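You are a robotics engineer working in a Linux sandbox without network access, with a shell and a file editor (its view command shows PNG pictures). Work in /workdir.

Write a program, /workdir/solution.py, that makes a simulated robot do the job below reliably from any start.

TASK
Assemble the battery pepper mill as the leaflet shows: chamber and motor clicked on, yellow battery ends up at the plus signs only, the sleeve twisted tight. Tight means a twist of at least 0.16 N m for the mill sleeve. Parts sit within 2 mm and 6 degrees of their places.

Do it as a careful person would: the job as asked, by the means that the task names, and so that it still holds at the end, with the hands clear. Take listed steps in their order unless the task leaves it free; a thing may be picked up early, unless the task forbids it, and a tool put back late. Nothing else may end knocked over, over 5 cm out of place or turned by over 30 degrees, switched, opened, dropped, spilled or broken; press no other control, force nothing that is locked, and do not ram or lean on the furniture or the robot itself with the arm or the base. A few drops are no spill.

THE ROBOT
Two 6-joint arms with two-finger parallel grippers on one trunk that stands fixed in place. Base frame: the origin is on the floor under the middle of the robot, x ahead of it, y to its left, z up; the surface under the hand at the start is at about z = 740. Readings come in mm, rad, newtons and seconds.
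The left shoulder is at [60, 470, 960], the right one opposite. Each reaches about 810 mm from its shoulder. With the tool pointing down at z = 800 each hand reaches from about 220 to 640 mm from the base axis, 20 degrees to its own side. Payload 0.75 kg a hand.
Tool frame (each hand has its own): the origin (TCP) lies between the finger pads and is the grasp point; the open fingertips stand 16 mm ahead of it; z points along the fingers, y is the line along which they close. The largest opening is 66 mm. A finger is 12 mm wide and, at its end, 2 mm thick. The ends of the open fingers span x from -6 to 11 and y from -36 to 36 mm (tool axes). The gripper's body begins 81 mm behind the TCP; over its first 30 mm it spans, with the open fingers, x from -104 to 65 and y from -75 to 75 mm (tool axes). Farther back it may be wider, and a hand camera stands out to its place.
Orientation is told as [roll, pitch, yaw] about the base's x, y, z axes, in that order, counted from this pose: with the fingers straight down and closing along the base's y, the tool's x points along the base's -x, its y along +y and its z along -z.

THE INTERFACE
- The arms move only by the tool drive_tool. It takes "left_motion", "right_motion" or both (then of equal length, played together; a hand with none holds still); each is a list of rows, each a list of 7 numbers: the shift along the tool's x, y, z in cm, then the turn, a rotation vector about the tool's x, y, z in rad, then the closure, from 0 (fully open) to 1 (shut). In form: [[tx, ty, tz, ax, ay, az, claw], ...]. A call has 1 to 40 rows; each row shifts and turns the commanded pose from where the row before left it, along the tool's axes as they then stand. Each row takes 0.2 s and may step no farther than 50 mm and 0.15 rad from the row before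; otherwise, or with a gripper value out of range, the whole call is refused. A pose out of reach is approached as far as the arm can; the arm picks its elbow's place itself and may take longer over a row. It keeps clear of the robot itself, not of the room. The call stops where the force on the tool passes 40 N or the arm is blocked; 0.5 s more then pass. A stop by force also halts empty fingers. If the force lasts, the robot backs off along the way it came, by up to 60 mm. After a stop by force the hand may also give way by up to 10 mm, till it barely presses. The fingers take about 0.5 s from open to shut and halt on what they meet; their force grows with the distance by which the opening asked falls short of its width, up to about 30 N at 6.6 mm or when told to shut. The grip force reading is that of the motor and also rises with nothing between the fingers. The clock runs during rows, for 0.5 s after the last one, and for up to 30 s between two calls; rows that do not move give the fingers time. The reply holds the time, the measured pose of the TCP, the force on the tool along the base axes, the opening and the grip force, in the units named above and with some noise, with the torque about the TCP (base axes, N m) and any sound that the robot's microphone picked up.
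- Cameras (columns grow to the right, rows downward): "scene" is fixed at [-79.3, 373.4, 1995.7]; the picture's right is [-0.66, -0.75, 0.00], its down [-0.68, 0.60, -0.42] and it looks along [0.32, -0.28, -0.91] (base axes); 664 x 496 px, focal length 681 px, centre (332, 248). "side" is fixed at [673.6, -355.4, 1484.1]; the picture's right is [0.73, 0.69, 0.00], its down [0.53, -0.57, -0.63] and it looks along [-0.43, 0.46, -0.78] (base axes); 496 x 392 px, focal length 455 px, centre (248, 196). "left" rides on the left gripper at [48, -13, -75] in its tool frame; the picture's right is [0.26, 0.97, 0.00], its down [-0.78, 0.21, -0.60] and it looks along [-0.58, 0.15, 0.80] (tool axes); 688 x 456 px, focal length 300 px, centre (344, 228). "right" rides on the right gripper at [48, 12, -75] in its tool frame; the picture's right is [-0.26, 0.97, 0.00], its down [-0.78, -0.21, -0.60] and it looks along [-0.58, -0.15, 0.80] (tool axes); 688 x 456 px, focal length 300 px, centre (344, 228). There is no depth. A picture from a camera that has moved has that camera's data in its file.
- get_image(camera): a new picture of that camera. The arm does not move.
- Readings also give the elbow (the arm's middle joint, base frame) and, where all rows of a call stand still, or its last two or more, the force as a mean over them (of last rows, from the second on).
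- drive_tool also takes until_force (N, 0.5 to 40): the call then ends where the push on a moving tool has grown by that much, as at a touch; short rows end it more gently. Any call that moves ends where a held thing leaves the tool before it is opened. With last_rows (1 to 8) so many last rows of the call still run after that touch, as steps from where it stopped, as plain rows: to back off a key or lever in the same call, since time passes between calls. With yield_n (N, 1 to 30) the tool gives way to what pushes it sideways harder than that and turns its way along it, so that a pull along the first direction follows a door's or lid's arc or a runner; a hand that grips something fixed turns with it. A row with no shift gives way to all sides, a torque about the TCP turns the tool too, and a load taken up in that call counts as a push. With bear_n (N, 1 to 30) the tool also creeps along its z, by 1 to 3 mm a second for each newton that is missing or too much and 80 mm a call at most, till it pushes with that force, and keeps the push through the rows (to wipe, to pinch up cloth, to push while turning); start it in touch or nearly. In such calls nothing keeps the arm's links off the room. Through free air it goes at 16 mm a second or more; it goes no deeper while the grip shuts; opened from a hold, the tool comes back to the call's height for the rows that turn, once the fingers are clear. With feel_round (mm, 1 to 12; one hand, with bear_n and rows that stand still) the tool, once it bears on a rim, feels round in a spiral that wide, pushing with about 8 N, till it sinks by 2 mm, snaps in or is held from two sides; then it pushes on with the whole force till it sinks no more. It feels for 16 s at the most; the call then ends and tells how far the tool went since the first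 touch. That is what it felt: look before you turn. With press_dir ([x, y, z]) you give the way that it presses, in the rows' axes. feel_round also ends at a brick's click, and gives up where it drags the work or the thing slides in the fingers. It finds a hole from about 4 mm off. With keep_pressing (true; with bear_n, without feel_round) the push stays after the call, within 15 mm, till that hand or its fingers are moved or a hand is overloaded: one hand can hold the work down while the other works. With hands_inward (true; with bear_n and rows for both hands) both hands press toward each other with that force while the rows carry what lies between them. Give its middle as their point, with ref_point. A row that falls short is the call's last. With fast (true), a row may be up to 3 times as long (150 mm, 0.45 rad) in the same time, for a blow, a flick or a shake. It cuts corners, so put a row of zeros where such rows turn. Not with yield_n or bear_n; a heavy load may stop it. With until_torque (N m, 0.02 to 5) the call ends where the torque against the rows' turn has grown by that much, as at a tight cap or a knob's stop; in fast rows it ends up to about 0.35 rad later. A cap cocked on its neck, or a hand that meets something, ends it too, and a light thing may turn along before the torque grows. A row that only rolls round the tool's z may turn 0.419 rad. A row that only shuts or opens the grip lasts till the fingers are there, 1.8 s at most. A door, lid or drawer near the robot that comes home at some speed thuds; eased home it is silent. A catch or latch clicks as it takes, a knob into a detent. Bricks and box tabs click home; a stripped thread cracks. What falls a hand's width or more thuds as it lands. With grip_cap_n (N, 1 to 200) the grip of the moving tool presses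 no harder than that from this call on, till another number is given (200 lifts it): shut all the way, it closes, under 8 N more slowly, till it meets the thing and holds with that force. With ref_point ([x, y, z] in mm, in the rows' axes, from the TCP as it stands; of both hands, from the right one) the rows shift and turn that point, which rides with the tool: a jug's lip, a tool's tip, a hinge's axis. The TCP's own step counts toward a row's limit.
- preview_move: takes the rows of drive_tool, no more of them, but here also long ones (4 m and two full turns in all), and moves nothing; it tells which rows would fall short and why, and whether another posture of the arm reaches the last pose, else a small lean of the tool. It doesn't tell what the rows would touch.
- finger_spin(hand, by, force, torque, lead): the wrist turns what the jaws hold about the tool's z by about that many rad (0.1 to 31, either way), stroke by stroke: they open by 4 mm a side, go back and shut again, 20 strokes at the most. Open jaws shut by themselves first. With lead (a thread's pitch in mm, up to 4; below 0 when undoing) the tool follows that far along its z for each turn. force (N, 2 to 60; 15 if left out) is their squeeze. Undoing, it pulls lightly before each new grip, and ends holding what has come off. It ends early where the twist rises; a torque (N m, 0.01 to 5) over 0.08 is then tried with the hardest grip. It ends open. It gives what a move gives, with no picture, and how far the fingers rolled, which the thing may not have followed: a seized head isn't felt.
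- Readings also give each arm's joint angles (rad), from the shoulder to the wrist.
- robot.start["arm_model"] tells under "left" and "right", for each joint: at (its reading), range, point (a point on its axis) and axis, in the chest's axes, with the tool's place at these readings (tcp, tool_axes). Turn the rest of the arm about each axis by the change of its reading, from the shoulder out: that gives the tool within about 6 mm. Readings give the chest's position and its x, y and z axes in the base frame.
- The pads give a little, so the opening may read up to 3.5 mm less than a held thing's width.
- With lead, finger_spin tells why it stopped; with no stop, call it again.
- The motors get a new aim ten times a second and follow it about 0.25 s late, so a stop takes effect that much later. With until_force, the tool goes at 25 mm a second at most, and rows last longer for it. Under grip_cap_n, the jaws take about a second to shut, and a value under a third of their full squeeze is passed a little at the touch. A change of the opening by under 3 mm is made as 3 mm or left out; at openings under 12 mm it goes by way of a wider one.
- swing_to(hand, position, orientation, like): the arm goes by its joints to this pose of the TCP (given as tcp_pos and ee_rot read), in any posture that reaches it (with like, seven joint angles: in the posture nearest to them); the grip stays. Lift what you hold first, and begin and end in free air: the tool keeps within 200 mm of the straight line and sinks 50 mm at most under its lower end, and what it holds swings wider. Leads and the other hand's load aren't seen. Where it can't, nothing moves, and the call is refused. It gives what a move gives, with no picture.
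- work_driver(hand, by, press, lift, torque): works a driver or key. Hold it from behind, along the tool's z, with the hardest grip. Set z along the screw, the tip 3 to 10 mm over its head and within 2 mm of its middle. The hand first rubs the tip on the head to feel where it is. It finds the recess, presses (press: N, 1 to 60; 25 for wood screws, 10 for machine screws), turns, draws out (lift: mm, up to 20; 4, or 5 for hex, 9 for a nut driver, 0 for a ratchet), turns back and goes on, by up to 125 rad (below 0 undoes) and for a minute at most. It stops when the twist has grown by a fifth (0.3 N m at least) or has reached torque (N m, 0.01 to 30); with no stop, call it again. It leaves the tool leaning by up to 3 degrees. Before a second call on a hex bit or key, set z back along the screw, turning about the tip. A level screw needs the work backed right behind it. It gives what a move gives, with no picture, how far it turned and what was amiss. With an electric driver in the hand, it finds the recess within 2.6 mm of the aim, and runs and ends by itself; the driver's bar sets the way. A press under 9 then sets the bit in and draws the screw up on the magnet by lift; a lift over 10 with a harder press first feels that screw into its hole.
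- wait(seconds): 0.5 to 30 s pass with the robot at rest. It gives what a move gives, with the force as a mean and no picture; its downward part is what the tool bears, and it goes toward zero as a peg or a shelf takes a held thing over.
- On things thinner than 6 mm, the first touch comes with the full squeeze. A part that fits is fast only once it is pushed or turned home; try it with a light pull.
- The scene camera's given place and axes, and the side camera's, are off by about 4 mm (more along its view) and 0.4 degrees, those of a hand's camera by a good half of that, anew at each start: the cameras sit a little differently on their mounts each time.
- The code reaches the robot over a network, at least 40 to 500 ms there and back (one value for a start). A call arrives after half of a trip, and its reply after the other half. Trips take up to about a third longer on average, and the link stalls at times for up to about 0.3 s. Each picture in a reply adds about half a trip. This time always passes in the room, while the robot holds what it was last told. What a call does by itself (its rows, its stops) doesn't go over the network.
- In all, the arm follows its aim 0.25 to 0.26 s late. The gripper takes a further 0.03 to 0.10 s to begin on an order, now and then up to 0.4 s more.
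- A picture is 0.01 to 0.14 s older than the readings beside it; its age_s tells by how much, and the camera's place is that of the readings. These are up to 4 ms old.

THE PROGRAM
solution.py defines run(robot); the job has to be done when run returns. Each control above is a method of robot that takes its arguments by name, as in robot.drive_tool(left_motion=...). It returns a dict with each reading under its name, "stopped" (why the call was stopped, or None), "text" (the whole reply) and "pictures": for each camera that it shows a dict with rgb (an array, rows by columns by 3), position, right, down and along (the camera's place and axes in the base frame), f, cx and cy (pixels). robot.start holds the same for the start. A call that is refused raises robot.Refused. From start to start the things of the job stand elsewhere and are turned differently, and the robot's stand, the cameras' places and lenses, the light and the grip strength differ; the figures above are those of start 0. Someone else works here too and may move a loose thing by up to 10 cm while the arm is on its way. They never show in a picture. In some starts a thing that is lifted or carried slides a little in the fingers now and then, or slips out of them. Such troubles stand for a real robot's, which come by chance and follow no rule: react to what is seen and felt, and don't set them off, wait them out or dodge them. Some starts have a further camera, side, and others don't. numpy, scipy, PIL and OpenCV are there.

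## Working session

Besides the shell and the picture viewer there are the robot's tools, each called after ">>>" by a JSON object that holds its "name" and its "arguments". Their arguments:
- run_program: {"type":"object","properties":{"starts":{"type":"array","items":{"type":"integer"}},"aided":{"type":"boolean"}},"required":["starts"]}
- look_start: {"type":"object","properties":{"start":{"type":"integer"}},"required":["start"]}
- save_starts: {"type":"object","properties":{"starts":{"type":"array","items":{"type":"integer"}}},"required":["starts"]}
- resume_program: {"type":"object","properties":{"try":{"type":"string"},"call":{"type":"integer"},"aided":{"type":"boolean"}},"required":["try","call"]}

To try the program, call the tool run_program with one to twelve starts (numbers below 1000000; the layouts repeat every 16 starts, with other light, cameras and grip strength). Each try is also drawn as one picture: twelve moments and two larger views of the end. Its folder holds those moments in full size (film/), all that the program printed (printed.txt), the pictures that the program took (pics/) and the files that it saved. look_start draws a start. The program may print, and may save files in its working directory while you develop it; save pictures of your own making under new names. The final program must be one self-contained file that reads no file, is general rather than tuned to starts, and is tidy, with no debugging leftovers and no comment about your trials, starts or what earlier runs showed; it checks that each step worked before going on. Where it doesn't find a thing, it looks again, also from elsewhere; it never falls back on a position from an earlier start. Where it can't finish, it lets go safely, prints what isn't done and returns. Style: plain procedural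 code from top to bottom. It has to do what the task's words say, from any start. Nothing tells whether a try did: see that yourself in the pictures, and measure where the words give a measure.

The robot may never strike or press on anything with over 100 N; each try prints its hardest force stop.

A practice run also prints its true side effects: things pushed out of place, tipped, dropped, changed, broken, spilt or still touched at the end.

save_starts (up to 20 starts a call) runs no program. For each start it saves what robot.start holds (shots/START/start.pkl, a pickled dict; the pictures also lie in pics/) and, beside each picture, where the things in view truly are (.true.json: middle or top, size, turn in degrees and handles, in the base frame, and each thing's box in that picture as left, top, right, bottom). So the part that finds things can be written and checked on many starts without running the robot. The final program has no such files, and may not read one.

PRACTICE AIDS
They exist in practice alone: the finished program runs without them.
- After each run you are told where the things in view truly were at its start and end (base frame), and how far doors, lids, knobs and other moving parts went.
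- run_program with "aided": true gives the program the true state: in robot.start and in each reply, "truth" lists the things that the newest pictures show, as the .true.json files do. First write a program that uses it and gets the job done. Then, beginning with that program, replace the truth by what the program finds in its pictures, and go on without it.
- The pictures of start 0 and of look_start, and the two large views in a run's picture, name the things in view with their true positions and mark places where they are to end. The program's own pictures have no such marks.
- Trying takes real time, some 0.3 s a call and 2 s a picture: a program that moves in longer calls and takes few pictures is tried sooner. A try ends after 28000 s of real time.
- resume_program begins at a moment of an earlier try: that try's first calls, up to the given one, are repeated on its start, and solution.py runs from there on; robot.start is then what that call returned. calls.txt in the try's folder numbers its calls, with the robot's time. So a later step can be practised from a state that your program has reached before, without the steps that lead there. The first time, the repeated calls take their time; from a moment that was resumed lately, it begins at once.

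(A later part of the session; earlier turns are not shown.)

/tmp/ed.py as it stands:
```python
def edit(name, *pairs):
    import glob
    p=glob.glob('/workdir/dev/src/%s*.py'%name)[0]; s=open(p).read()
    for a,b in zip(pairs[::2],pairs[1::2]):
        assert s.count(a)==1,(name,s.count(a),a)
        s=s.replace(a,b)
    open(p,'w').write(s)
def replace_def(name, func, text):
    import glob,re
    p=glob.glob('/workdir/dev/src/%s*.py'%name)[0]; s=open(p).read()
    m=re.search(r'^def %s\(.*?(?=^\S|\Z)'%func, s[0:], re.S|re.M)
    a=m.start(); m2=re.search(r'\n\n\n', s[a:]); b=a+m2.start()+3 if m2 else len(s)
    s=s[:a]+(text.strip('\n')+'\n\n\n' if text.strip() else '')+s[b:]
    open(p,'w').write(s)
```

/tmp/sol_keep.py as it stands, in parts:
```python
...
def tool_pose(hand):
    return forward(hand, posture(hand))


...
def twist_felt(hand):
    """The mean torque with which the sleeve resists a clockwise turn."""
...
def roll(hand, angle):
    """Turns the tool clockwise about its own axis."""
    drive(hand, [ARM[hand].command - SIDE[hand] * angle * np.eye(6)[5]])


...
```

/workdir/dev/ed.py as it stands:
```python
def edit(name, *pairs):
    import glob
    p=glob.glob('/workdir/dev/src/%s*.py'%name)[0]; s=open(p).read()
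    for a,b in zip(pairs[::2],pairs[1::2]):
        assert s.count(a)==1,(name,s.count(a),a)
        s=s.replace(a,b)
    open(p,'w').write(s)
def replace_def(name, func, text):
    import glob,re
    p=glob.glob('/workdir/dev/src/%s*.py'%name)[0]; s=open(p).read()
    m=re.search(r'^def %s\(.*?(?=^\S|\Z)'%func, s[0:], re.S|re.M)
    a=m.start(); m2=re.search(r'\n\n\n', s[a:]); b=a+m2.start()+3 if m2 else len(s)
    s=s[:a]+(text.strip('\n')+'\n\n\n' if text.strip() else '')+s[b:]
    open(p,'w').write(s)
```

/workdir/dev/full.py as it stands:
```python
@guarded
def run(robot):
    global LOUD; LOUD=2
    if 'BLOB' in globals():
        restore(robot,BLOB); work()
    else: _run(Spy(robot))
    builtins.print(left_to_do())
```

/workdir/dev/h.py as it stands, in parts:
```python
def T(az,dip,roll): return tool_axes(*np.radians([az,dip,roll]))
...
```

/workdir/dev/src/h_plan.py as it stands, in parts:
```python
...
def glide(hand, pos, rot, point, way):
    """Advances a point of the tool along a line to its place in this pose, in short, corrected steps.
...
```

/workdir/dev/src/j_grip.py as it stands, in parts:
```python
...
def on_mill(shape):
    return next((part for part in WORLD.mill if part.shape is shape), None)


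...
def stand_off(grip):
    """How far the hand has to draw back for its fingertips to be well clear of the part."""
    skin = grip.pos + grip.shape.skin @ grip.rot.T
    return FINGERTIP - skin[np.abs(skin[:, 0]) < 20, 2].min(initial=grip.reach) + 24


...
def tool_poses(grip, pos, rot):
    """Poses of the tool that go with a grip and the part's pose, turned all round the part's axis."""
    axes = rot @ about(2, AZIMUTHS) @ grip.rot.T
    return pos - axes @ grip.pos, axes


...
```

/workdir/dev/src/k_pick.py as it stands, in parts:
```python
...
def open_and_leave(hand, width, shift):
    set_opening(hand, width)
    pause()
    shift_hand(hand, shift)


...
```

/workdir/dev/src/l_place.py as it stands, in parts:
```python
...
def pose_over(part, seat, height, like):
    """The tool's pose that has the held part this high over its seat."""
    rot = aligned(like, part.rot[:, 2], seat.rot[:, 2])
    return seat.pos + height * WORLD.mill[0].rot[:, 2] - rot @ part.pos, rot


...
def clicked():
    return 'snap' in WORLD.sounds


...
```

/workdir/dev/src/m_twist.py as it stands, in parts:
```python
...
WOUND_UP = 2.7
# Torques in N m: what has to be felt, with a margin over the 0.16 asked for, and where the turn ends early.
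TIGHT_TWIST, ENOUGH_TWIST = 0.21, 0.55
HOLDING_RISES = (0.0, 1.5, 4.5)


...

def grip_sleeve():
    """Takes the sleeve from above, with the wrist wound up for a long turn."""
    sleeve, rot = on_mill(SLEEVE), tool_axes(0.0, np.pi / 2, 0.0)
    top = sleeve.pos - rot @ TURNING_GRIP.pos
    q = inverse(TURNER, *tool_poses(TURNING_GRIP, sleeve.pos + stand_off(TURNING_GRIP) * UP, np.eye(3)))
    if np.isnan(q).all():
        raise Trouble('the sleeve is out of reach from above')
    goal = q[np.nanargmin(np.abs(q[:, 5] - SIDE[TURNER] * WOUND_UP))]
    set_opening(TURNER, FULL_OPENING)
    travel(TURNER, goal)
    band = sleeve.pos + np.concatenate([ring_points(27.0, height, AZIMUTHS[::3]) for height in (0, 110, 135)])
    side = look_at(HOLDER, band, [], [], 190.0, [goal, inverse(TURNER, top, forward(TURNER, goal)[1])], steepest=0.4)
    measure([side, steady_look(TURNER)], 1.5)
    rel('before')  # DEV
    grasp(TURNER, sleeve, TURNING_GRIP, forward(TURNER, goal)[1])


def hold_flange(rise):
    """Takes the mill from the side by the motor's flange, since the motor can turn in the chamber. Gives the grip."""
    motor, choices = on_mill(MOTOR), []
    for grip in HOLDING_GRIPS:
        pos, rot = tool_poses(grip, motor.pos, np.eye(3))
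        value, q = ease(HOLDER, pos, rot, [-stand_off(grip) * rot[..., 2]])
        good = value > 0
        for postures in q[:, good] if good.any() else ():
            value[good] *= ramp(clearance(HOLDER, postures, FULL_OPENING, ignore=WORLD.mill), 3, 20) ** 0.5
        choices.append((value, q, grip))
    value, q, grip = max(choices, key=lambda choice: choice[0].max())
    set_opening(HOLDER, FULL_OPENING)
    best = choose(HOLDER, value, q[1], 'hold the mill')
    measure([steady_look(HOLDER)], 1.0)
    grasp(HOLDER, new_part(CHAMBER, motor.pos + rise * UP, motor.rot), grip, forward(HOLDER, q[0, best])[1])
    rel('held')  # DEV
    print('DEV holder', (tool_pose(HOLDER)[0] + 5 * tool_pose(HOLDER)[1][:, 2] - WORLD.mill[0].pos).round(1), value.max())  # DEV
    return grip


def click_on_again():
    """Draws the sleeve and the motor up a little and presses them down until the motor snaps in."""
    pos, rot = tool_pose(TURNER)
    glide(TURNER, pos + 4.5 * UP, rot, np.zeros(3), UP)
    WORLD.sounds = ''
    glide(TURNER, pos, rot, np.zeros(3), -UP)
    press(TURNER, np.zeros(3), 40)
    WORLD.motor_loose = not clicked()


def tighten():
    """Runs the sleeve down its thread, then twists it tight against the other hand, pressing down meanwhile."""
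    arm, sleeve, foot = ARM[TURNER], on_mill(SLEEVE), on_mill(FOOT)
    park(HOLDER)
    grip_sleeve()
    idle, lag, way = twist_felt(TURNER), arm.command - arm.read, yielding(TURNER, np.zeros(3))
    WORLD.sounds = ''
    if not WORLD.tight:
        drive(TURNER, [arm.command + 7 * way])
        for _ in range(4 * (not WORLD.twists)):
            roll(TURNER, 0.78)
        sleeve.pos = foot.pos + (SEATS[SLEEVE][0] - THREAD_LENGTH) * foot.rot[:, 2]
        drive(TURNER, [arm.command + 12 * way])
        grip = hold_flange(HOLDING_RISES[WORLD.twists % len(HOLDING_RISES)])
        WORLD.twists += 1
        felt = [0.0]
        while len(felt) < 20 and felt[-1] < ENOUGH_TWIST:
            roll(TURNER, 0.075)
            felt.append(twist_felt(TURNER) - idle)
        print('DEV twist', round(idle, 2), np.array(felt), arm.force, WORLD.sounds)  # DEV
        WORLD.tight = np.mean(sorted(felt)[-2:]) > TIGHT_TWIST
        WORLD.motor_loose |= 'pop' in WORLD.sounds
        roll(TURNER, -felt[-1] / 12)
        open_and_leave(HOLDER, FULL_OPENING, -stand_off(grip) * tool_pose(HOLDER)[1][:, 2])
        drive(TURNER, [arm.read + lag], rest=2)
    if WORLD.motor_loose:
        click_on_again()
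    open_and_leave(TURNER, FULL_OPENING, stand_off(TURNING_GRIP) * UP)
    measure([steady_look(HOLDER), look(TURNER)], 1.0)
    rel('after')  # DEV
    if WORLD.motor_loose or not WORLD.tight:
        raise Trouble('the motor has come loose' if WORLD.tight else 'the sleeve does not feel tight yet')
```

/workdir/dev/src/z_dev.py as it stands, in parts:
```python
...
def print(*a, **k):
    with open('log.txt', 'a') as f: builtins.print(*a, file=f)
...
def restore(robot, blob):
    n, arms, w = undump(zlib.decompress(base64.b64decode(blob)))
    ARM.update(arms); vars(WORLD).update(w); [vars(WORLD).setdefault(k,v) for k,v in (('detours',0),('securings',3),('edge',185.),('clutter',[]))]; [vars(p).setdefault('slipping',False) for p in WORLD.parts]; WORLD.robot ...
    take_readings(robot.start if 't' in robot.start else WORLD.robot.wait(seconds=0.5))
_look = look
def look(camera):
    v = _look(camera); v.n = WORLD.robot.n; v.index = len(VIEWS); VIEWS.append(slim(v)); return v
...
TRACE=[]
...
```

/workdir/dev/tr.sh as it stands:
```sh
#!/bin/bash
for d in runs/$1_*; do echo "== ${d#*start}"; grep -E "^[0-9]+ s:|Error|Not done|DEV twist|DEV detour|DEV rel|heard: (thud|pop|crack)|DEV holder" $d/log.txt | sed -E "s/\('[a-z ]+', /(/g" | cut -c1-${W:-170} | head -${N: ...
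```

```bash
cd /workdir && cat > /tmp/e3.py <<'EOF'
exec(open('/workdir/dev/ed.py').read())
edit('m_', '''# Torques in N m: what has to be felt, with a margin over the 0.16 asked for, and where the turn ends early.
TIGHT_TWIST, ENOUGH_TWIST = 0.21, 0.55
HOLDING_RISES = (0.0, 1.5, 4.5)
''', '''# Torques in N m: what has to be felt, with a margin over the 0.16 asked for; what is enough once the last of
# the thread has been turned; and what ends the turn at once.
TIGHT_TWIST, FIRM_TWIST, MOST_TWIST = 0.21, 0.23, 0.55
HOLDING_RISES = (0.0, 1.0, 2.0, 4.5)
''',
'''def grip_sleeve():''', '''def twist_home(idle):
    """Turns on in small steps and gives the twists felt. Turning for longer than needed can unclick the motor."""
    felt = []
    for count in range(1, 20):
        roll(TURNER, 0.075)
        felt.append(twist_felt(TURNER) - idle)
        TRACE.append('%.2f%s' % (felt[-1], rel_step()))  # DEV
        if count > 1 and (felt[-1] > MOST_TWIST or count >= 7 and min(felt[-2:]) > FIRM_TWIST):
            break
    print('DEV twist', round(idle, 2), *TRACE, ARM[TURNER].force, WORLD.sounds); TRACE.clear()  # DEV
    return felt


def grip_sleeve():''',
'''        felt = [0.0]
        while len(felt) < 20 and felt[-1] < ENOUGH_TWIST:
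            roll(TURNER, 0.075)
            felt.append(twist_felt(TURNER) - idle)
        print('DEV twist', round(idle, 2), np.array(felt), arm.force, WORLD.sounds)  # DEV
''', '''        felt = twist_home(idle)
''',
'''def hold_flange(rise):
    """Takes the mill from the side by the motor's flange, since the motor can turn in the chamber. Gives the grip."""
    motor, choices = on_mill(MOTOR), []
    for grip in HOLDING_GRIPS:
        pos, rot = tool_poses(grip, motor.pos, np.eye(3))
''', '''def hold_mill(rise):
    """Takes the mill from the side. At rise 0 the pads reach up to the motor's flange, but not to the sleeve."""
    motor, choices = on_mill(MOTOR), []
    for grip in HOLDING_GRIPS:
        pos, rot = tool_poses(grip, motor.pos + rise * UP, np.eye(3))
''',
'''value.max())  # DEV
    return grip
''', '''value.max())  # DEV


def release_mill():
    open_and_leave(HOLDER, FULL_OPENING, -stand_off(HOLDING_GRIPS[0]) * tool_pose(HOLDER)[1][:, 2])
''',
'''    """Draws the sleeve and the motor up a little and presses them down until the motor snaps in."""
    pos, rot = tool_pose(TURNER)
    glide(TURNER, pos + 4.5 * UP, rot, np.zeros(3), UP)
''', '''    """Draws the sleeve and the motor a little off the chamber, and presses them down until the motor snaps in."""
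    hold_mill(-6.0)
    pos, rot = tool_pose(TURNER)
    glide(TURNER, pos + 5 * UP, rot, np.zeros(3), UP)
''',
'''    WORLD.motor_loose = not clicked()
''', '''    WORLD.motor_loose = not clicked()
    release_mill()
''',
'''        grip = hold_flange(HOLDING_RISES''', '''        hold_mill(HOLDING_RISES''',
'''        open_and_leave(HOLDER, FULL_OPENING, -stand_off(grip) * tool_pose(HOLDER)[1][:, 2])
        drive''', '''        release_mill()
        drive''',
'''    """Runs the sleeve down its thread, then twists it tight against the other hand, pressing down meanwhile."""
''', '''    """Runs the sleeve down its thread, then twists it tight, pressing down meanwhile.

    The motor can turn in the chamber, so the other hand holds the mill by the motor's flange.
    """
''')
edit('l_', '''    WORLD.sounds = ''
    height = goal + glide(''', '''    WORLD.sounds = ''
    if part.shape is SLEEVE:
        glide(hand, *pose_over(part, seat, seat.entry + 1, like), tip, -UP)
    height = goal + glide(''')
s=open('/workdir/dev/src/z_dev.py').read()
s+='''
def rel_step():
    if not WORLD.robot.truth: return ''
    look(HOLDER); T={t['name']:t for t in WORLD.robot.truth}
    try: return '(%d,%d,%.0f)'%((T['motor unit']['yaw']-T['mill sleeve']['yaw'])%360,T['motor unit']['yaw'],ARM[TURNER].force[2])
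    except KeyError: return '(?)'
'''
open('/workdir/dev/src/z_dev.py','w').write(s)
EOF
python3 /tmp/e3.py && python3 dev/build.py dev/full.py && python3 - <<'EOF'
exec(open('/workdir/dev/load.py').read())
print([round(stand_off(g),1) for g in HOLDING_GRIPS])
EOF
```

```text
[np.float64(61.0), np.float64(62.3), np.float64(63.4)]
```

>>> {"name": "run_program", "arguments": {"starts": [208,209,211,212,213,215,220,221,222,223], "aided": true}}

```text
start 208: the program ran to its end; ended at 2275 s after 1479 calls; force stops 0; side effects: none; picture: runs/041_start208/film.png
truly, at the start (base frame, mm): mill foot middle [371.0, 133.0, 760.0], turned -82.0 degrees; burr ring middle [425.0, 332.0, 758.0], turned 138.0 degrees; burr shaft middle [440.0, 98.0, 769.0], turned -61.0 degrees; battery middle [305.0, -5.0, 757.0], turned -95.0 degrees; battery middle [301.0, -51.0, 757.0], turned -95.0 degrees; battery middle [296.0, -97.0, 757.0], turned -95.0 degrees; battery middle [292.0, -143.0, 757.0], turned -95.0 degrees; pepper chamber middle [394.0, 264.0, 772.0], turned -75.0 degrees; motor unit middle [269.0, 162.0, 764.0], turned 60.0 degrees; mill sleeve middle [430.0, -88.0, 776.0], turned -155.0 degrees; battery parts board middle [348.0, -78.0, 749.0], turned -95.0 degrees; grinder parts board middle [343.0, 349.0, 745.0], turned -109.0 degrees; leaflet middle [635.0, 142.0, 873.0], turned -87.0 degrees; milk chocolate middle [295.0, -355.0, 748.0], turned -87.0 degrees; mint chocolate middle [220.0, -355.0, 748.0], turned -93.0 degrees; marshmallow pack middle [380.0, -352.0, 752.0], turned -94.0 degrees
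truly, at the end (base frame, mm): mill foot middle [364.0, 106.0, 760.0], turned -104.0 degrees; burr ring middle [364.0, 106.0, 773.0], turned 58.0 degrees; burr shaft middle [365.0, 106.0, 794.0], turned -92.0 degrees; battery middle [354.0, 112.0, 906.0], turned -165.0 degrees; battery middle [371.0, 116.0, 906.0], turned -9.0 degrees; battery middle [375.0, 98.0, 906.0], turned -167.0 degrees; battery middle [358.0, 95.0, 906.0], turned -9.0 degrees; pepper chamber middle [364.0, 106.0, 797.0], turned -146.0 degrees; motor unit middle [364.0, 106.0, 865.0], turned -78.0 degrees; mill sleeve middle [364.0, 106.0, 896.0], turned -11.0 degrees; milk chocolate middle [295.0, -355.0, 748.0], turned -87.0 degrees; grinder parts board middle [343.0, 349.0, 745.0], turned -109.0 degrees; marshmallow pack middle [380.0, -352.0, 752.0], turned -94.0 degrees; mint chocolate middle [220.0, -355.0, 748.0], turned -93.0 degrees; brown pizza box left front ear middle [259.0, -452.0, 741.0], turned to -0.0 degrees (shut 90.0, open 0.0); brown pizza box left side middle [368.0, -452.0, 741.0], turned to 0.0 degrees (shut 90.0, open 0.0)
truly, parts that move: brown pizza box left front ear turns from 90 (shut) to 0 (open) degrees: -0 at the start, -0 to -0 on the way, -0 at the end; brown pizza box left side turns from 90 (shut) to 0 (open) degrees: 0 at the start, 0 to 0 on the way, 0 at the end; brown pizza box left back ear turns from 90 (shut) to 0 (open) degrees: 0 at the start, 0 to 0 on the way, 0 at the end; brown pizza box left lid wing turns from 90 (shut) to 0 (open) degrees: 0 at the start, 0 to 0 on the way, 0 at the end
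[]

start 209: the program ran to its end; ended at 1706 s after 1056 calls; force stops 0; side effects: none; picture: runs/041_start209/film.png
truly, at the start (base frame, mm): mill foot middle [472.0, 134.0, 760.0], turned -114.0 degrees; burr ring middle [582.0, 99.0, 748.0], turned 125.0 degrees; burr shaft middle [590.0, 236.0, 769.0], turned 79.0 degrees; battery middle [406.0, 25.0, 757.0], turned -95.0 degrees; battery middle [402.0, -21.0, 757.0], turned -95.0 degrees; battery middle [398.0, -67.0, 757.0], turned -95.0 degrees; battery middle [393.0, -113.0, 757.0], turned -95.0 degrees; pepper chamber middle [525.0, 427.0, 772.0], turned 1.0 degrees; motor unit middle [507.0, 246.0, 764.0], turned -103.0 degrees; mill sleeve middle [491.0, -4.0, 776.0], turned -36.0 degrees; battery parts board middle [450.0, -48.0, 749.0], turned -95.0 degrees; grinder parts board middle [475.0, 385.0, 745.0], turned -94.0 degrees; mint chocolate middle [320.0, -305.0, 748.0], turned -93.0 degrees; milk chocolate middle [395.0, -305.0, 748.0], turned -87.0 degrees; marshmallow pack middle [480.0, -303.0, 752.0], turned -94.0 degrees; cracker pack middle [580.0, -287.0, 751.0], turned -88.0 degrees
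truly, at the end (base frame, mm): mill foot middle [308.0, 117.0, 760.0], turned 153.0 degrees; burr ring middle [308.0, 117.0, 773.0], turned -18.0 degrees; burr shaft middle [308.0, 117.0, 794.0], turned 137.0 degrees; battery middle [320.0, 114.0, 906.0], turned -108.0 degrees; battery middle [295.0, 121.0, 906.0], turned 150.0 degrees; battery middle [304.0, 105.0, 906.0], turned -6.0 degrees; battery middle [311.0, 130.0, 906.0], turned -12.0 degrees; pepper chamber middle [308.0, 117.0, 797.0], turned -83.0 degrees; motor unit middle [308.0, 117.0, 865.0], turned 29.0 degrees; mill sleeve middle [308.0, 117.0, 896.0], turned -127.0 degrees; mint chocolate middle [320.0, -305.0, 748.0], turned -93.0 degrees; milk chocolate middle [395.0, -305.0, 748.0], turned -87.0 degrees; brown pizza box left front ear middle [358.0, -402.0, 741.0], turned to -0.0 degrees (shut 90.0, open 0.0); brown pizza box inner wall middle [306.0, -505.0, 741.0], turned to 0.0 degrees (shut 90.0, open 0.0); marshmallow pack middle [480.0, -303.0, 752.0], turned -94.0 degrees; brown pizza box wall top middle [333.0, -505.0, 741.0], turned to -0.0 degrees (shut 90.0, open 0.0)
truly, parts that move: brown pizza box left front ear turns from 90 (shut) to 0 (open) degrees: -0 at the start, -0 to -0 on the way, -0 at the end; brown pizza box inner wall turns from 90 (shut) to 0 (open) degrees: 0 at the start, 0 to 0 on the way, 0 at the end; brown pizza box wall top turns from 90 (shut) to 0 (open) degrees: -0 at the start, -0 to -0 on the way, -0 at the end; brown pizza box left side turns from 90 (shut) to 0 (open) degrees: 0 at the start, 0 to 0 on the way, 0 at the end; brown pizza box front wall turns from 90 (shut) to 0 (open) degrees: -0 at the start, -0 to -0 on the way, -0 at the end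; brown pizza box left back ear turns from 90 (shut) to 0 (open) degrees: 0 at the start, 0 to 0 on the way, 0 at the end
[]

start 211: the program ran to its end; ended at 1938 s after 1270 calls; force stops 0; side effects: none; picture: runs/041_start211/film.png
truly, at the start (base frame, mm): mill foot middle [474.0, 198.0, 760.0], turned -92.0 degrees; burr ring middle [584.0, 92.0, 748.0], turned 116.0 degrees; burr shaft middle [315.0, 268.0, 769.0], turned -178.0 degrees; battery middle [405.0, 13.0, 757.0], turned -90.0 degrees; battery middle [405.0, -33.0, 757.0], turned -90.0 degrees; battery middle [405.0, -79.0, 757.0], turned -90.0 degrees; battery middle [405.0, -125.0, 757.0], turned -90.0 degrees; pepper chamber middle [514.0, 304.0, 772.0], turned 67.0 degrees; motor unit middle [602.0, 432.0, 764.0], turned -92.0 degrees; mill sleeve middle [567.0, -41.0, 773.0], turned -83.0 degrees; battery parts board middle [455.0, -55.0, 749.0], turned -90.0 degrees; grinder parts board middle [476.0, 398.0, 745.0], turned -93.0 degrees; mint chocolate middle [320.0, -305.0, 748.0], turned -93.0 degrees; milk chocolate middle [395.0, -305.0, 748.0], turned -87.0 degrees; marshmallow pack middle [480.0, -303.0, 752.0], turned -94.0 degrees; leaflet middle [715.0, 160.0, 873.0], turned -90.0 degrees
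truly, at the end (base frame, mm): mill foot middle [315.0, 99.0, 760.0], turned -136.0 degrees; burr ring middle [315.0, 100.0, 773.0], turned -30.0 degrees; burr shaft middle [315.0, 100.0, 794.0], turned 148.0 degrees; battery middle [303.0, 103.0, 906.0], turned -82.0 degrees; battery middle [328.0, 97.0, 906.0], turned 164.0 degrees; battery middle [319.0, 111.0, 906.0], turned -2.0 degrees; battery middle [311.0, 87.0, 906.0], turned 15.0 degrees; pepper chamber middle [315.0, 99.0, 797.0], turned 5.0 degrees; motor unit middle [315.0, 99.0, 865.0], turned 29.0 degrees; mill sleeve middle [315.0, 99.0, 896.0], turned 159.0 degrees; mint chocolate middle [320.0, -305.0, 748.0], turned -93.0 degrees; brown pizza box left front ear middle [358.0, -402.0, 741.0], turned to -0.0 degrees (shut 90.0, open 0.0); milk chocolate middle [395.0, -305.0, 748.0], turned -87.0 degrees; brown pizza box inner wall middle [306.0, -505.0, 741.0], turned to 0.0 degrees (shut 90.0, open 0.0); brown pizza box wall top middle [333.0, -505.0, 741.0], turned to -0.0 degrees (shut 90.0, open 0.0); brown pizza box front wall middle [360.0, -505.0, 741.0], turned to -0.0 degrees (shut 90.0, open 0.0)
truly, parts that move: brown pizza box left front ear turns from 90 (shut) to 0 (open) degrees: -0 at the start, -0 to -0 on the way, -0 at the end; brown pizza box inner wall turns from 90 (shut) to 0 (open) degrees: 0 at the start, 0 to 0 on the way, 0 at the end; brown pizza box front wall turns from 90 (shut) to 0 (open) degrees: -0 at the start, -0 to -0 on the way, -0 at the end; brown pizza box left side turns from 90 (shut) to 0 (open) degrees: 0 at the start, 0 to 0 on the way, 0 at the end; brown pizza box wall top turns from 90 (shut) to 0 (open) degrees: -0 at the start, -0 to -0 on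 the way, -0 at the end
[]

start 212: the program ran to its end; ended at 1925 s after 1345 calls; force stops 0; side effects: none; picture: runs/041_start212/film.png
truly, at the start (base frame, mm): mill foot middle [507.0, 113.0, 760.0], turned -80.0 degrees; burr ring middle [548.0, 344.0, 758.0], turned 60.0 degrees; burr shaft middle [604.0, 186.0, 769.0], turned -69.0 degrees; battery middle [455.0, -37.0, 757.0], turned -90.0 degrees; battery middle [455.0, -83.0, 757.0], turned -90.0 degrees; battery middle [455.0, -129.0, 757.0], turned -90.0 degrees; battery middle [455.0, -175.0, 757.0], turned -90.0 degrees; pepper chamber middle [493.0, 397.0, 772.0], turned -56.0 degrees; motor unit middle [358.0, 396.0, 770.0], turned 158.0 degrees; mill sleeve middle [597.0, -70.0, 776.0], turned -152.0 degrees; grinder parts board middle [490.0, 333.0, 745.0], turned -103.0 degrees; battery parts board middle [505.0, -105.0, 749.0], turned -90.0 degrees; mint chocolate middle [370.0, -355.0, 748.0], turned -93.0 degrees; milk chocolate middle [445.0, -355.0, 748.0], turned -87.0 degrees; leaflet middle [788.0, 106.0, 873.0], turned -95.0 degrees
truly, at the end (base frame, mm): mill foot middle [345.0, 63.0, 760.0], turned 152.0 degrees; burr ring middle [345.0, 63.0, 773.0], turned 146.0 degrees; burr shaft middle [346.0, 63.0, 794.0], turned -60.0 degrees; battery middle [338.0, 73.0, 906.0], turned 21.0 degrees; battery middle [352.0, 53.0, 906.0], turned 112.0 degrees; battery middle [334.0, 55.0, 906.0], turned -98.0 degrees; battery middle [354.0, 70.0, 906.0], turned -56.0 degrees; pepper chamber middle [345.0, 63.0, 797.0], turned -124.0 degrees; motor unit middle [345.0, 62.0, 865.0], turned -8.0 degrees; mill sleeve middle [345.0, 62.0, 896.0], turned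 40.0 degrees; mint chocolate middle [370.0, -355.0, 748.0], turned -93.0 degrees; milk chocolate middle [445.0, -355.0, 748.0], turned -87.0 degrees; brown pizza box left front ear middle [408.0, -452.0, 741.0], turned to -0.0 degrees (shut 90.0, open 0.0); grinder parts board middle [490.0, 333.0, 745.0], turned -103.0 degrees; marshmallow pack middle [530.0, -353.0, 752.0], turned -94.0 degrees; brown pizza box inner wall middle [356.0, -555.0, 741.0], turned to 0.0 degrees (shut 90.0, open 0.0)
truly, parts that move: brown pizza box left front ear turns from 90 (shut) to 0 (open) degrees: -0 at the start, -0 to -0 on the way, -0 at the end; brown pizza box inner wall turns from 90 (shut) to 0 (open) degrees: 0 at the start, 0 to 0 on the way, 0 at the end; brown pizza box wall top turns from 90 (shut) to 0 (open) degrees: -0 at the start, -0 to -0 on the way, -0 at the end; brown pizza box left side turns from 90 (shut) to 0 (open) degrees: 0 at the start, 0 to 0 on the way, 0 at the end; brown pizza box front wall turns from 90 (shut) to 0 (open) degrees: -0 at the start, -0 to -0 on the way, -0 at the end; brown pizza box left back ear turns from 90 (shut) to 0 (open) degrees: 0 at the start, 0 to 0 on the way, 0 at the end
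[]

start 213: the program ran to its end; ended at 1594 s after 1143 calls; force stops 0; side effects: none; picture: runs/041_start213/film.png
truly, at the start (base frame, mm): mill foot middle [497.0, 46.0, 760.0], turned -96.0 degrees; burr ring middle [499.0, 119.0, 748.0], turned 58.0 degrees; burr shaft middle [543.0, 137.0, 769.0], turned -171.0 degrees; battery middle [405.0, -84.0, 757.0], turned -97.0 degrees; battery middle [399.0, -129.0, 757.0], turned -97.0 degrees; battery middle [394.0, -175.0, 757.0], turned -97.0 degrees; battery middle [388.0, -220.0, 757.0], turned -97.0 degrees; pepper chamber middle [562.0, 257.0, 769.0], turned -143.0 degrees; motor unit middle [367.0, 404.0, 764.0], turned 105.0 degrees; mill sleeve middle [528.0, -158.0, 776.0], turned -142.0 degrees; grinder parts board middle [450.0, 266.0, 745.0], turned -92.0 degrees; battery parts board middle [446.0, -158.0, 749.0], turned -97.0 degrees; leaflet middle [741.0, 50.0, 873.0], turned -89.0 degrees
truly, at the end (base frame, mm): mill foot middle [318.0, 58.0, 760.0], turned -36.0 degrees; burr ring middle [318.0, 58.0, 773.0], turned -112.0 degrees; burr shaft middle [318.0, 58.0, 794.0], turned 68.0 degrees; battery middle [328.0, 64.0, 906.0], turned 163.0 degrees; battery middle [307.0, 50.0, 906.0], turned 164.0 degrees; battery middle [325.0, 47.0, 906.0], turned 6.0 degrees; battery middle [310.0, 68.0, 906.0], turned 5.0 degrees; pepper chamber middle [318.0, 58.0, 797.0], turned 34.0 degrees; motor unit middle [318.0, 58.0, 865.0], turned 80.0 degrees; mill sleeve middle [318.0, 58.0, 896.0], turned 88.0 degrees; mint chocolate middle [320.0, -405.0, 748.0], turned -93.0 degrees; milk chocolate middle [395.0, -405.0, 748.0], turned -87.0 degrees; grinder parts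 board middle [450.0, 266.0, 745.0], turned -92.0 degrees; brown pizza box left front ear middle [358.0, -502.0, 741.0], turned to -0.0 degrees (shut 90.0, open 0.0); marshmallow pack middle [480.0, -403.0, 752.0], turned -94.0 degrees; battery parts board middle [445.0, -160.0, 749.0], turned -96.0 degrees
truly, parts that move: brown pizza box left front ear turns from 90 (shut) to 0 (open) degrees: -0 at the start, -0 to -0 on the way, -0 at the end; brown pizza box left side turns from 90 (shut) to 0 (open) degrees: 0 at the start, 0 to 0 on the way, 0 at the end; brown pizza box inner wall turns from 90 (shut) to 0 (open) degrees: 0 at the start, 0 to 0 on the way, 0 at the end; brown pizza box wall top turns from 90 (shut) to 0 (open) degrees: -0 at the start, -0 to -0 on the way, -0 at the end; brown pizza box left back ear turns from 90 (shut) to 0 (open) degrees: 0 at the start, 0 to 0 on the way, 0 at the end
[]

start 215: the program ran to its end; ended at 1836 s after 1265 calls; force stops 0; side effects: none; picture: runs/041_start215/film.png
truly, at the start (base frame, mm): mill foot middle [427.0, -9.0, 760.0], turned -122.0 degrees; burr ring middle [302.0, 98.0, 753.0], turned -60.0 degrees; burr shaft middle [488.0, -36.0, 769.0], turned -67.0 degrees; battery middle [356.0, -174.0, 757.0], turned -96.0 degrees; battery middle [351.0, -219.0, 757.0], turned -96.0 degrees; battery middle [346.0, -265.0, 757.0], turned -96.0 degrees; battery middle [341.0, -311.0, 757.0], turned -96.0 degrees; pepper chamber middle [524.0, 139.0, 769.0], turned -21.0 degrees; motor unit middle [344.0, 286.0, 764.0], turned 118.0 degrees; mill sleeve middle [497.0, -253.0, 775.0], turned 149.0 degrees; battery parts board middle [398.0, -247.0, 749.0], turned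 -96.0 degrees; grinder parts board middle [400.0, 174.0, 745.0], turned -76.0 degrees; leaflet middle [685.0, -68.0, 873.0], turned -90.0 degrees; marshmallow pack middle [430.0, -503.0, 752.0], turned -94.0 degrees; milk chocolate middle [345.0, -505.0, 748.0], turned -87.0 degrees; mint chocolate middle [270.0, -505.0, 748.0], turned -93.0 degrees
truly, at the end (base frame, mm): mill foot middle [384.0, 104.0, 770.0], turned -173.0 degrees; burr ring middle [384.0, 105.0, 783.0], turned 24.0 degrees; burr shaft middle [383.0, 105.0, 804.0], turned 13.0 degrees; battery middle [356.0, -174.0, 757.0], turned -96.0 degrees; battery middle [351.0, -219.0, 757.0], turned -96.0 degrees; battery middle [346.0, -265.0, 757.0], turned -96.0 degrees; battery middle [341.0, -311.0, 757.0], turned -96.0 degrees; pepper chamber middle [384.0, 104.0, 807.0], turned 31.0 degrees; motor unit middle [344.0, 286.0, 764.0], turned 118.0 degrees; mill sleeve middle [497.0, -253.0, 775.0], turned 149.0 degrees; battery parts board middle [398.0, -247.0, 749.0], turned -96.0 degrees; mint chocolate middle [270.0, -505.0, 748.0], turned -93.0 degrees; milk chocolate middle [345.0, -505.0, 748.0], turned -87.0 degrees; grinder parts board middle [400.0, 174.0, 745.0], turned -76.0 degrees; marshmallow pack middle [430.0, -503.0, 752.0], turned -94.0 degrees; brown pizza box left front ear middle [308.0, -602.0, 741.0], turned to -0.0 degrees (shut 90.0, open 0.0)
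truly, parts that move: brown pizza box left side turns from 90 (shut) to 0 (open) degrees: 0 at the start, 0 to 0 on the way, 0 at the end; brown pizza box left front ear turns from 90 (shut) to 0 (open) degrees: -0 at the start, -0 to -0 on the way, -0 at the end
['put on the burr ring', 'put on the burr shaft', 'put on the chamber', 'put on the motor', 'put on the battery', 'put on the battery', 'put on the battery', 'put on the battery', 'put on the sleeve', 'twist the sleeve tight']

start 220: the program ran to its end; ended at 980 s after 685 calls; force stops 0; side effects: none; picture: runs/041_start220/film.png
truly, at the start (base frame, mm): mill foot middle [407.0, 29.0, 760.0], turned -87.0 degrees; burr ring middle [383.0, 400.0, 748.0], turned -139.0 degrees; burr shaft middle [271.0, 333.0, 747.0], turned 76.0 degrees; battery middle [355.0, -87.0, 757.0], turned -90.0 degrees; battery middle [355.0, -133.0, 757.0], turned -90.0 degrees; battery middle [355.0, -179.0, 757.0], turned -90.0 degrees; battery middle [355.0, -225.0, 757.0], turned -90.0 degrees; pepper chamber middle [406.0, 186.0, 772.0], turned 92.0 degrees; motor unit middle [481.0, 8.0, 764.0], turned 151.0 degrees; mill sleeve middle [513.0, -111.0, 776.0], turned 142.0 degrees; grinder parts board middle [405.0, 240.0, 745.0], turned -93.0 degrees; battery parts board middle [405.0, -155.0, 749.0], turned -90.0 degrees; milk chocolate middle [345.0, -405.0, 748.0], turned -87.0 degrees; mint chocolate middle [270.0, -405.0, 748.0], turned -93.0 degrees; marshmallow pack middle [430.0, -402.0, 752.0], turned -94.0 degrees; leaflet middle [679.0, 29.0, 873.0], turned -87.0 degrees
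truly, at the end (base frame, mm): mill foot middle [315.0, 58.0, 760.0], turned -38.0 degrees; burr ring middle [315.0, 58.0, 773.0], turned 142.0 degrees; burr shaft middle [314.0, 59.0, 794.0], turned 59.0 degrees; battery middle [355.0, -87.0, 757.0], turned -90.0 degrees; battery middle [355.0, -133.0, 757.0], turned -90.0 degrees; battery middle [355.0, -179.0, 757.0], turned -90.0 degrees; battery middle [355.0, -225.0, 757.0], turned -90.0 degrees; pepper chamber middle [221.0, 213.0, 766.0], turned -8.0 degrees; motor unit middle [481.0, 8.0, 764.0], turned 151.0 degrees; mill sleeve middle [513.0, -111.0, 776.0], turned 142.0 degrees; mint chocolate middle [270.0, -405.0, 748.0], turned -93.0 degrees; milk chocolate middle [345.0, -405.0, 748.0], turned -87.0 degrees; marshmallow pack middle [430.0, -402.0, 752.0], turned -94.0 degrees; grinder parts board middle [429.0, 238.0, 745.0], turned -93.0 degrees; brown pizza box left front ear middle [309.0, -502.0, 741.0], turned to -0.0 degrees (shut 90.0, open 0.0); brown pizza box left side middle [418.0, -502.0, 741.0], turned to 0.0 degrees (shut 90.0, open 0.0)
truly, parts that move: brown pizza box left front ear turns from 90 (shut) to 0 (open) degrees: -0 at the start, -0 to -0 on the way, -0 at the end; brown pizza box left side turns from 90 (shut) to 0 (open) degrees: 0 at the start, 0 to 0 on the way, 0 at the end; brown pizza box left back ear turns from 90 (shut) to 0 (open) degrees: 0 at the start, 0 to 0 on the way, 0 at the end
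['put on the chamber', 'put on the motor', 'put on the battery', 'put on the battery', 'put on the battery', 'put on the battery', 'put on the sleeve', 'twist the sleeve tight']

start 221: the program ran to its end; ended at 1783 s after 1035 calls; force stops 0; side effects: none; picture: runs/041_start221/film.png
truly, at the start (base frame, mm): mill foot middle [482.0, 78.0, 760.0], turned -112.0 degrees; burr ring middle [418.0, 371.0, 753.0], turned -87.0 degrees; burr shaft middle [330.0, 218.0, 769.0], turned 104.0 degrees; battery middle [424.0, -78.0, 757.0], turned -100.0 degrees; battery middle [415.0, -123.0, 757.0], turned -100.0 degrees; battery middle [407.0, -169.0, 757.0], turned -100.0 degrees; battery middle [399.0, -214.0, 757.0], turned -100.0 degrees; pepper chamber middle [524.0, 208.0, 772.0], turned 100.0 degrees; motor unit middle [319.0, 127.0, 764.0], turned 138.0 degrees; mill sleeve middle [528.0, -138.0, 776.0], turned 120.0 degrees; battery parts board middle [460.0, -154.0, 749.0], turned -100.0 degrees; mint chocolate middle [320.0, -405.0, 748.0], turned -93.0 degrees; grinder parts board middle [443.0, 264.0, 745.0], turned -93.0 degrees; milk chocolate middle [395.0, -405.0, 748.0], turned -87.0 degrees; marshmallow pack middle [480.0, -403.0, 752.0], turned -94.0 degrees; cracker pack middle [580.0, -387.0, 751.0], turned -88.0 degrees
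truly, at the end (base frame, mm): mill foot middle [405.0, 84.0, 760.0], turned -155.0 degrees; burr ring middle [405.0, 84.0, 773.0], turned -162.0 degrees; burr shaft middle [405.0, 83.0, 794.0], turned 82.0 degrees; battery middle [416.0, 91.0, 906.0], turned 75.0 degrees; battery middle [394.0, 77.0, 906.0], turned 132.0 degrees; battery middle [412.0, 73.0, 906.0], turned -81.0 degrees; battery middle [399.0, 95.0, 906.0], turned -84.0 degrees; pepper chamber middle [405.0, 84.0, 797.0], turned 58.0 degrees; motor unit middle [405.0, 84.0, 865.0], turned 80.0 degrees; mill sleeve middle [405.0, 84.0, 896.0], turned 38.0 degrees; mint chocolate middle [320.0, -405.0, 748.0], turned -93.0 degrees; milk chocolate middle [395.0, -405.0, 748.0], turned -87.0 degrees; grinder parts board middle [443.0, 264.0, 745.0], turned -93.0 degrees; marshmallow pack middle [480.0, -403.0, 752.0], turned -94.0 degrees; brown pizza box left front ear middle [358.0, -502.0, 741.0], turned to -0.0 degrees (shut 90.0, open 0.0); battery parts board middle [458.0, -159.0, 749.0], turned -100.0 degrees
truly, parts that move: brown pizza box left front ear turns from 90 (shut) to 0 (open) degrees: -0 at the start, -0 to -0 on the way, -0 at the end; brown pizza box left side turns from 90 (shut) to 0 (open) degrees: 0 at the start, 0 to 0 on the way, 0 at the end; brown pizza box inner wall turns from 90 (shut) to 0 (open) degrees: 0 at the start, 0 to 0 on the way, 0 at the end
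[]

start 222: the program ran to its end; ended at 1655 s after 1192 calls; force stops 0; side effects: none; picture: runs/041_start222/film.png
truly, at the start (base frame, mm): mill foot middle [408.0, 88.0, 760.0], turned -70.0 degrees; burr ring middle [535.0, 301.0, 748.0], turned 40.0 degrees; burr shaft middle [498.0, 71.0, 769.0], turned -93.0 degrees; battery middle [373.0, -75.0, 757.0], turned -99.0 degrees; battery middle [366.0, -120.0, 757.0], turned -99.0 degrees; battery middle [358.0, -166.0, 757.0], turned -99.0 degrees; battery middle [351.0, -211.0, 757.0], turned -99.0 degrees; pepper chamber middle [463.0, 305.0, 772.0], turned 47.0 degrees; motor unit middle [329.0, 90.0, 764.0], turned 29.0 degrees; mill sleeve middle [441.0, -208.0, 776.0], turned -130.0 degrees; battery parts board middle [412.0, -151.0, 749.0], turned -99.0 degrees; grinder parts board middle [419.0, 295.0, 745.0], turned -83.0 degrees; milk chocolate middle [345.0, -405.0, 748.0], turned -87.0 degrees; mint chocolate middle [270.0, -405.0, 748.0], turned -93.0 degrees; marshmallow pack middle [430.0, -403.0, 752.0], turned -94.0 degrees; leaflet middle [701.0, 29.0, 873.0], turned -96.0 degrees
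truly, at the end (base frame, mm): mill foot middle [427.0, 108.0, 760.0], turned -60.0 degrees; burr ring middle [427.0, 109.0, 773.0], turned -92.0 degrees; burr shaft middle [427.0, 109.0, 794.0], turned -152.0 degrees; battery middle [437.0, 100.0, 906.0], turned 76.0 degrees; battery middle [436.0, 117.0, 906.0], turned -58.0 degrees; battery middle [419.0, 116.0, 906.0], turned 78.0 degrees; pepper chamber middle [427.0, 108.0, 797.0], turned 15.0 degrees; motor unit middle [427.0, 108.0, 865.0], turned 1.0 degrees; mill sleeve middle [427.0, 108.0, 896.0], turned 58.0 degrees; mint chocolate middle [270.0, -405.0, 748.0], turned -93.0 degrees; milk chocolate middle [345.0, -405.0, 748.0], turned -87.0 degrees; marshmallow pack middle [430.0, -403.0, 752.0], turned -94.0 degrees; grinder parts board middle [419.0, 295.0, 745.0], turned -83.0 degrees; brown pizza box left front ear middle [308.0, -502.0, 741.0], turned to -0.0 degrees (shut 90.0, open 0.0); brown pizza box left side middle [418.0, -502.0, 741.0], turned to 0.0 degrees (shut 90.0, open 0.0); battery parts board middle [410.0, -156.0, 749.0], turned -98.0 degrees
truly, parts that move: brown pizza box left front ear turns from 90 (shut) to 0 (open) degrees: -0 at the start, -0 to -0 on the way, -0 at the end; brown pizza box left side turns from 90 (shut) to 0 (open) degrees: 0 at the start, 0 to 0 on the way, 0 at the end; brown pizza box left back ear turns from 90 (shut) to 0 (open) degrees: 0 at the start, 0 to 0 on the way, 0 at the end
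[]

start 223: the program ran to its end; ended at 1430 s after 1033 calls; force stops 0; side effects: none; picture: runs/041_start223/film.png
truly, at the start (base frame, mm): mill foot middle [491.0, 138.0, 760.0], turned -91.0 degrees; burr ring middle [350.0, 362.0, 753.0], turned -105.0 degrees; burr shaft middle [323.0, 93.0, 769.0], turned -147.0 degrees; battery middle [428.0, 47.0, 757.0], turned -94.0 degrees; battery middle [425.0, 1.0, 757.0], turned -94.0 degrees; battery middle [422.0, -45.0, 757.0], turned -94.0 degrees; battery middle [419.0, -90.0, 757.0], turned -94.0 degrees; pepper chamber middle [540.0, 271.0, 772.0], turned 24.0 degrees; motor unit middle [332.0, 237.0, 764.0], turned -115.0 degrees; mill sleeve middle [523.0, -27.0, 823.0], turned -94.0 degrees; battery parts board middle [474.0, -24.0, 749.0], turned -94.0 degrees; grinder parts board middle [461.0, 347.0, 745.0], turned -107.0 degrees; mint chocolate middle [320.0, -305.0, 748.0], turned -93.0 degrees; milk chocolate middle [395.0, -305.0, 748.0], turned -87.0 degrees; marshmallow pack middle [480.0, -303.0, 752.0], turned -94.0 degrees; cracker pack middle [580.0, -287.0, 751.0], turned -88.0 degrees
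truly, at the end (base frame, mm): mill foot middle [289.0, 148.0, 760.0], turned 73.0 degrees; burr ring middle [290.0, 149.0, 773.0], turned -48.0 degrees; burr shaft middle [290.0, 149.0, 794.0], turned -171.0 degrees; battery middle [288.0, 161.0, 906.0], turned -98.0 degrees; battery middle [292.0, 136.0, 906.0], turned -97.0 degrees; battery middle [277.0, 146.0, 906.0], turned -8.0 degrees; battery middle [302.0, 150.0, 906.0], turned -23.0 degrees; pepper chamber middle [289.0, 148.0, 797.0], turned -29.0 degrees; motor unit middle [289.0, 148.0, 865.0], turned -37.0 degrees; mill sleeve middle [289.0, 148.0, 896.0], turned 89.0 degrees; mint chocolate middle [320.0, -305.0, 748.0], turned -93.0 degrees; brown pizza box left front ear middle [358.0, -402.0, 741.0], turned to -0.0 degrees (shut 90.0, open 0.0); milk chocolate middle [395.0, -305.0, 748.0], turned -87.0 degrees; brown pizza box inner wall middle [306.0, -505.0, 741.0], turned to 0.0 degrees (shut 90.0, open 0.0); brown pizza box wall top middle [333.0, -505.0, 741.0], turned to -0.0 degrees (shut 90.0, open 0.0); marshmallow pack middle [480.0, -303.0, 752.0], turned -94.0 degrees
truly, parts that move: brown pizza box left front ear turns from 90 (shut) to 0 (open) degrees: -0 at the start, -0 to -0 on the way, -0 at the end; brown pizza box inner wall turns from 90 (shut) to 0 (open) degrees: 0 at the start, 0 to 0 on the way, 0 at the end; brown pizza box wall top turns from 90 (shut) to 0 (open) degrees: -0 at the start, -0 to -0 on the way, -0 at the end; brown pizza box left side turns from 90 (shut) to 0 (open) degrees: 0 at the start, 0 to 0 on the way, 0 at the end; brown pizza box front wall turns from 90 (shut) to 0 (open) degrees: -0 at the start, -0 to -0 on the way, -0 at the end; brown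 pizza box left back ear turns from 90 (shut) to 0 (open) degrees: 0 at the start, 0 to 0 on the way, 0 at the end
[]
```

```bash
cd /workdir; N=26 W=330 dev/tr.sh 041 | grep -vE "DEV rel (before|held)"
```

```text
== 208
483 s: the chamber is not where it was taken to be
DEV holder [ 0.8  0.4 74.8] 0.8197980583734366
DEV twist 0.02 0.17(273,86,22) 0.16(277,86,23) 0.16(280,84,23) 0.13(282,82,23) 0.12(284,79,24) 0.10(285,76,23) 0.11(286,73,24) 0.11(288,71,21) 0.08(289,67,23) 0.10(291,65,22) 0.12(292,62,23) 0.15(292,58,22) 0.14(292,54,22) 0.08(292,49,21) 0.10(292,45,22) 0.09(292,41,21) 0.08(292,37,20) 0.11(293,33,21) 0.07(293,29,26) [ 4.  -3.5 
DEV rel after [(-144.0, 797.0), (28.0, 865.0), (96.0, 896.0)] 292.0
1854 s: the sleeve does not feel tight yet
DEV holder [-0.6  0.6 74.7] 0.8825408109695208
DEV twist -0.02 0.17(292,24,23) 0.16(292,20,19) 0.19(292,16,22) 0.18(292,12,22) 0.12(292,8,20) 0.16(293,5,23) 0.12(292,0,20) 0.14(293,-3,18) 0.12(293,-7,20) 0.19(292,-11,20) 0.19(292,-15,17) 0.19(292,-18,21) 0.14(292,-22,18) 0.17(292,-26,20) 0.14(293,-29,20) 0.17(292,-33,18) 0.16(293,-36,18) 0.17(292,-40,17) 0.18(292,-43,20) [ 3
DEV rel after [(-145.0, 797.0), (-43.0, 865.0), (25.0, 896.0)] 292.0
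2094 s: the sleeve does not feel tight yet
DEV holder [ 0.   0.2 76.5] 0.8677768181631677
DEV twist 0.02 0.38(292,-45,25) 0.32(292,-49,22) 0.12(292,-54,21) 0.08(292,-58,23) 0.13(293,-62,27) 0.14(293,-66,25) 0.20(292,-71,22) 0.24(293,-74,23) 0.32(292,-78,21) [-0.4  2.1 21.3] 
DEV rel after [(-146.0, 797.0), (-78.0, 865.0), (-11.0, 896.0)] 293.0
== 209
DEV detour 0.11298960771766532 left [470. 150. 766.] sleeve
DEV holder [-0.  -0.1 74.1] 1.0
DEV twist 0.0 0.12(134,51,22) 0.16(137,50,18) 0.16(140,48,20) 0.11(141,45,22) 0.13(143,43,19) 0.11(145,41,18) 0.10(146,38,20) 0.17(147,35,19) 0.24(149,33,17) 0.23(152,32,20) 0.27(155,31,18) 0.27(156,29,18) [-0.8  0.1 17.5] 
DEV rel after [(-83.0, 797.0), (29.0, 865.0), (-127.0, 896.0)] 156.0
== 211
DEV detour 0.025603290426914102 left [485. 135. 747.] battery
DEV detour 0.1256641785992046 left [455. 210. 747.] battery
1201 s: the left hand finds no way to bring the battery to the mill
DEV detour 0.3744796035893801 left [485. 135. 747.] battery
DEV detour 0.06558090683388136 left [440. 210. 766.] sleeve
1509 s: the left hand was stopped: stopped in row 4 (left hand): the held thing left the tool; the commanded pose is now the measured one
DEV holder [ 1.2  0.3 74.6] 1.0
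DEV twist 0.01 0.18(208,31,24) 0.16(213,31,24) 0.14(217,31,23) 0.28(221,31,20) 0.30(224,30,21) 0.29(228,30,20) 0.34(230,29,21) [-0.1  0.8 21.1] 
DEV rel after [(5.0, 797.0), (29.0, 865.0), (159.0, 896.0)] 230.0
== 212
271 s: the foot has slid in the fingers
342 s: the fingers did not get hold of the burr ring
1021 s: the right hand was stopped: stopped in row 4 (right hand): the held thing left the tool; the commanded pose is now the measured one
1442 s: the fingers did not get hold of the battery
DEV holder [-0.7  0.1 74.4] 1.0
DEV twist -0.03 0.15(290,48,18) 0.20(293,46,20) 0.15(295,44,19) 0.17(296,41,17) 0.20(299,39,20) 0.18(301,37,18) 0.20(302,34,21) 0.18(304,31,20) 0.16(305,28,19) 0.17(306,25,19) 0.17(308,22,19) 0.18(308,18,20) 0.18(310,15,19) 0.15(311,12,18) 0.23(312,9,18) 0.21(312,5,18) 0.19(312,1,19) 0.19(312,-4,19) 0.17(312,-8,17) [-1.3  2.9 16
DEV rel after [(-124.0, 797.0), (-8.0, 865.0), (40.0, 896.0)] 312.0
== 213
139 s: the foot is not where it was taken to be
1363 s: the pictures do not show the mill and its next part as they should be
DEV holder [ 0.   0.7 75.6] 1.0
DEV twist 0.0 0.20(332,85,22) 0.20(335,84,22) 0.20(339,84,23) 0.34(342,83,21) 0.36(345,82,22) 0.31(349,81,22) 0.39(352,80,26) [ 2.7 -3.7 26.2] 
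DEV rel after [(34.0, 797.0), (80.0, 865.0), (88.0, 896.0)] 352.0
== 215
564 s: the chamber is not where it was taken to be
670 s: not to be seen: foot
800 s: not to be seen: foot, burr shaft
929 s: not to be seen: foot, burr shaft
1050 s: not to be seen: foot, burr shaft
1176 s: not to be seen: foot, burr shaft
1301 s: not to be seen: foot
1424 s: not to be seen: foot, burr shaft
1556 s: not to be seen: foot, burr shaft
1687 s: not to be seen: foot, burr shaft
1810 s: not to be seen: foot, burr shaft
Not done: put on the burr ring, put on the burr shaft, put on the chamber, put on the motor, put on the battery, put on the battery, put on the battery, put on the battery, put on the sleeve, twist the sleeve tight
== 220
DEV detour 0.2070960615488806 left [350. 300. 758.] burr shaft
360 s: something is in the way where the burr shaft is to be set down
DEV detour 0.24447657363797254 left [350. 300. 758.] burr shaft
374 s: the burr shaft has slid in the fingers
DEV detour 0.24861589892014807 left [350. 300. 758.] burr shaft
396 s: something is in the way where the burr shaft is to be set down
401 s: the burr shaft has slid in the fingers
428 s: the burr shaft is not where it was taken to be
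529 s: not to be seen: chamber
DEV detour 0.0 None None chamber
795 s: there is no way to take the chamber to its place
DEV detour 0.0 None None chamber
810 s: there is no way to take the chamber to its place
DEV detour 0.0 None None chamber
830 s: there is no way to take the chamber to its place
DEV detour 0.0 None None chamber
851 s: there is no way to take the chamber to its place
DEV detour 0.0 None None chamber
865 s: there is no way to take the chamber to its place
DEV detour 0.0 None None chamber
887 s: there is no way to take the chamber to its place
DEV detour 0.0 None None chamber
904 s: there is no way to take the chamber to its place
DEV detour 0.0 None None chamber
919 s: there is no way to take the chamber to its place
DEV detour 0.0 None None chamber
== 221
DEV holder [ 1.5  0.5 74.5] 0.7790343205949084
DEV twist -0.02 0.18(21,83,17) 0.20(25,83,19) 0.36(28,83,21) 0.30(33,83,18) 0.34(37,83,23) 0.37(40,82,15) 0.36(42,80,21) [ 1.7 -2.  21.3] 
DEV rel after [(58.0, 797.0), (80.0, 865.0), (38.0, 896.0)] 42.0
== 222
166 s: the foot has slid in the fingers
178 s: the foot has to be taken anew
726 s: the motor was not home: 4.2 mm and 1 degrees off
1242 s: the battery is not where it was taken to be
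DEV holder [-1.3 -0.  74.8] 0.5208408398035665
DEV twist 0.02 0.06(285,5,22) 0.15(288,3,20) 0.19(291,2,19) 0.24(293,1,19) 0.28(297,1,17) 0.17(299,1,20) -0.06(299,1,19) 0.28(299,1,18) 0.32(302,0,16) [ 1.9  0.1 16. ] 
DEV rel after [(15.0, 797.0), (1.0, 865.0), (58.0, 896.0)] 303.0
== 223
DEV holder [-0.1 -0.7 74.1] 0.6042338622293856
DEV twist -0.03 0.16(216,-30,21) 0.16(219,-32,22) 0.18(220,-34,21) 0.27(224,-34,19) 0.35(227,-36,20) 0.35(230,-37,18) 0.38(234,-37,21) [-0.2  2.  21. ] 
DEV rel after [(-29.0, 797.0), (-37.0, 865.0), (89.0, 896.0)] 234.0
```

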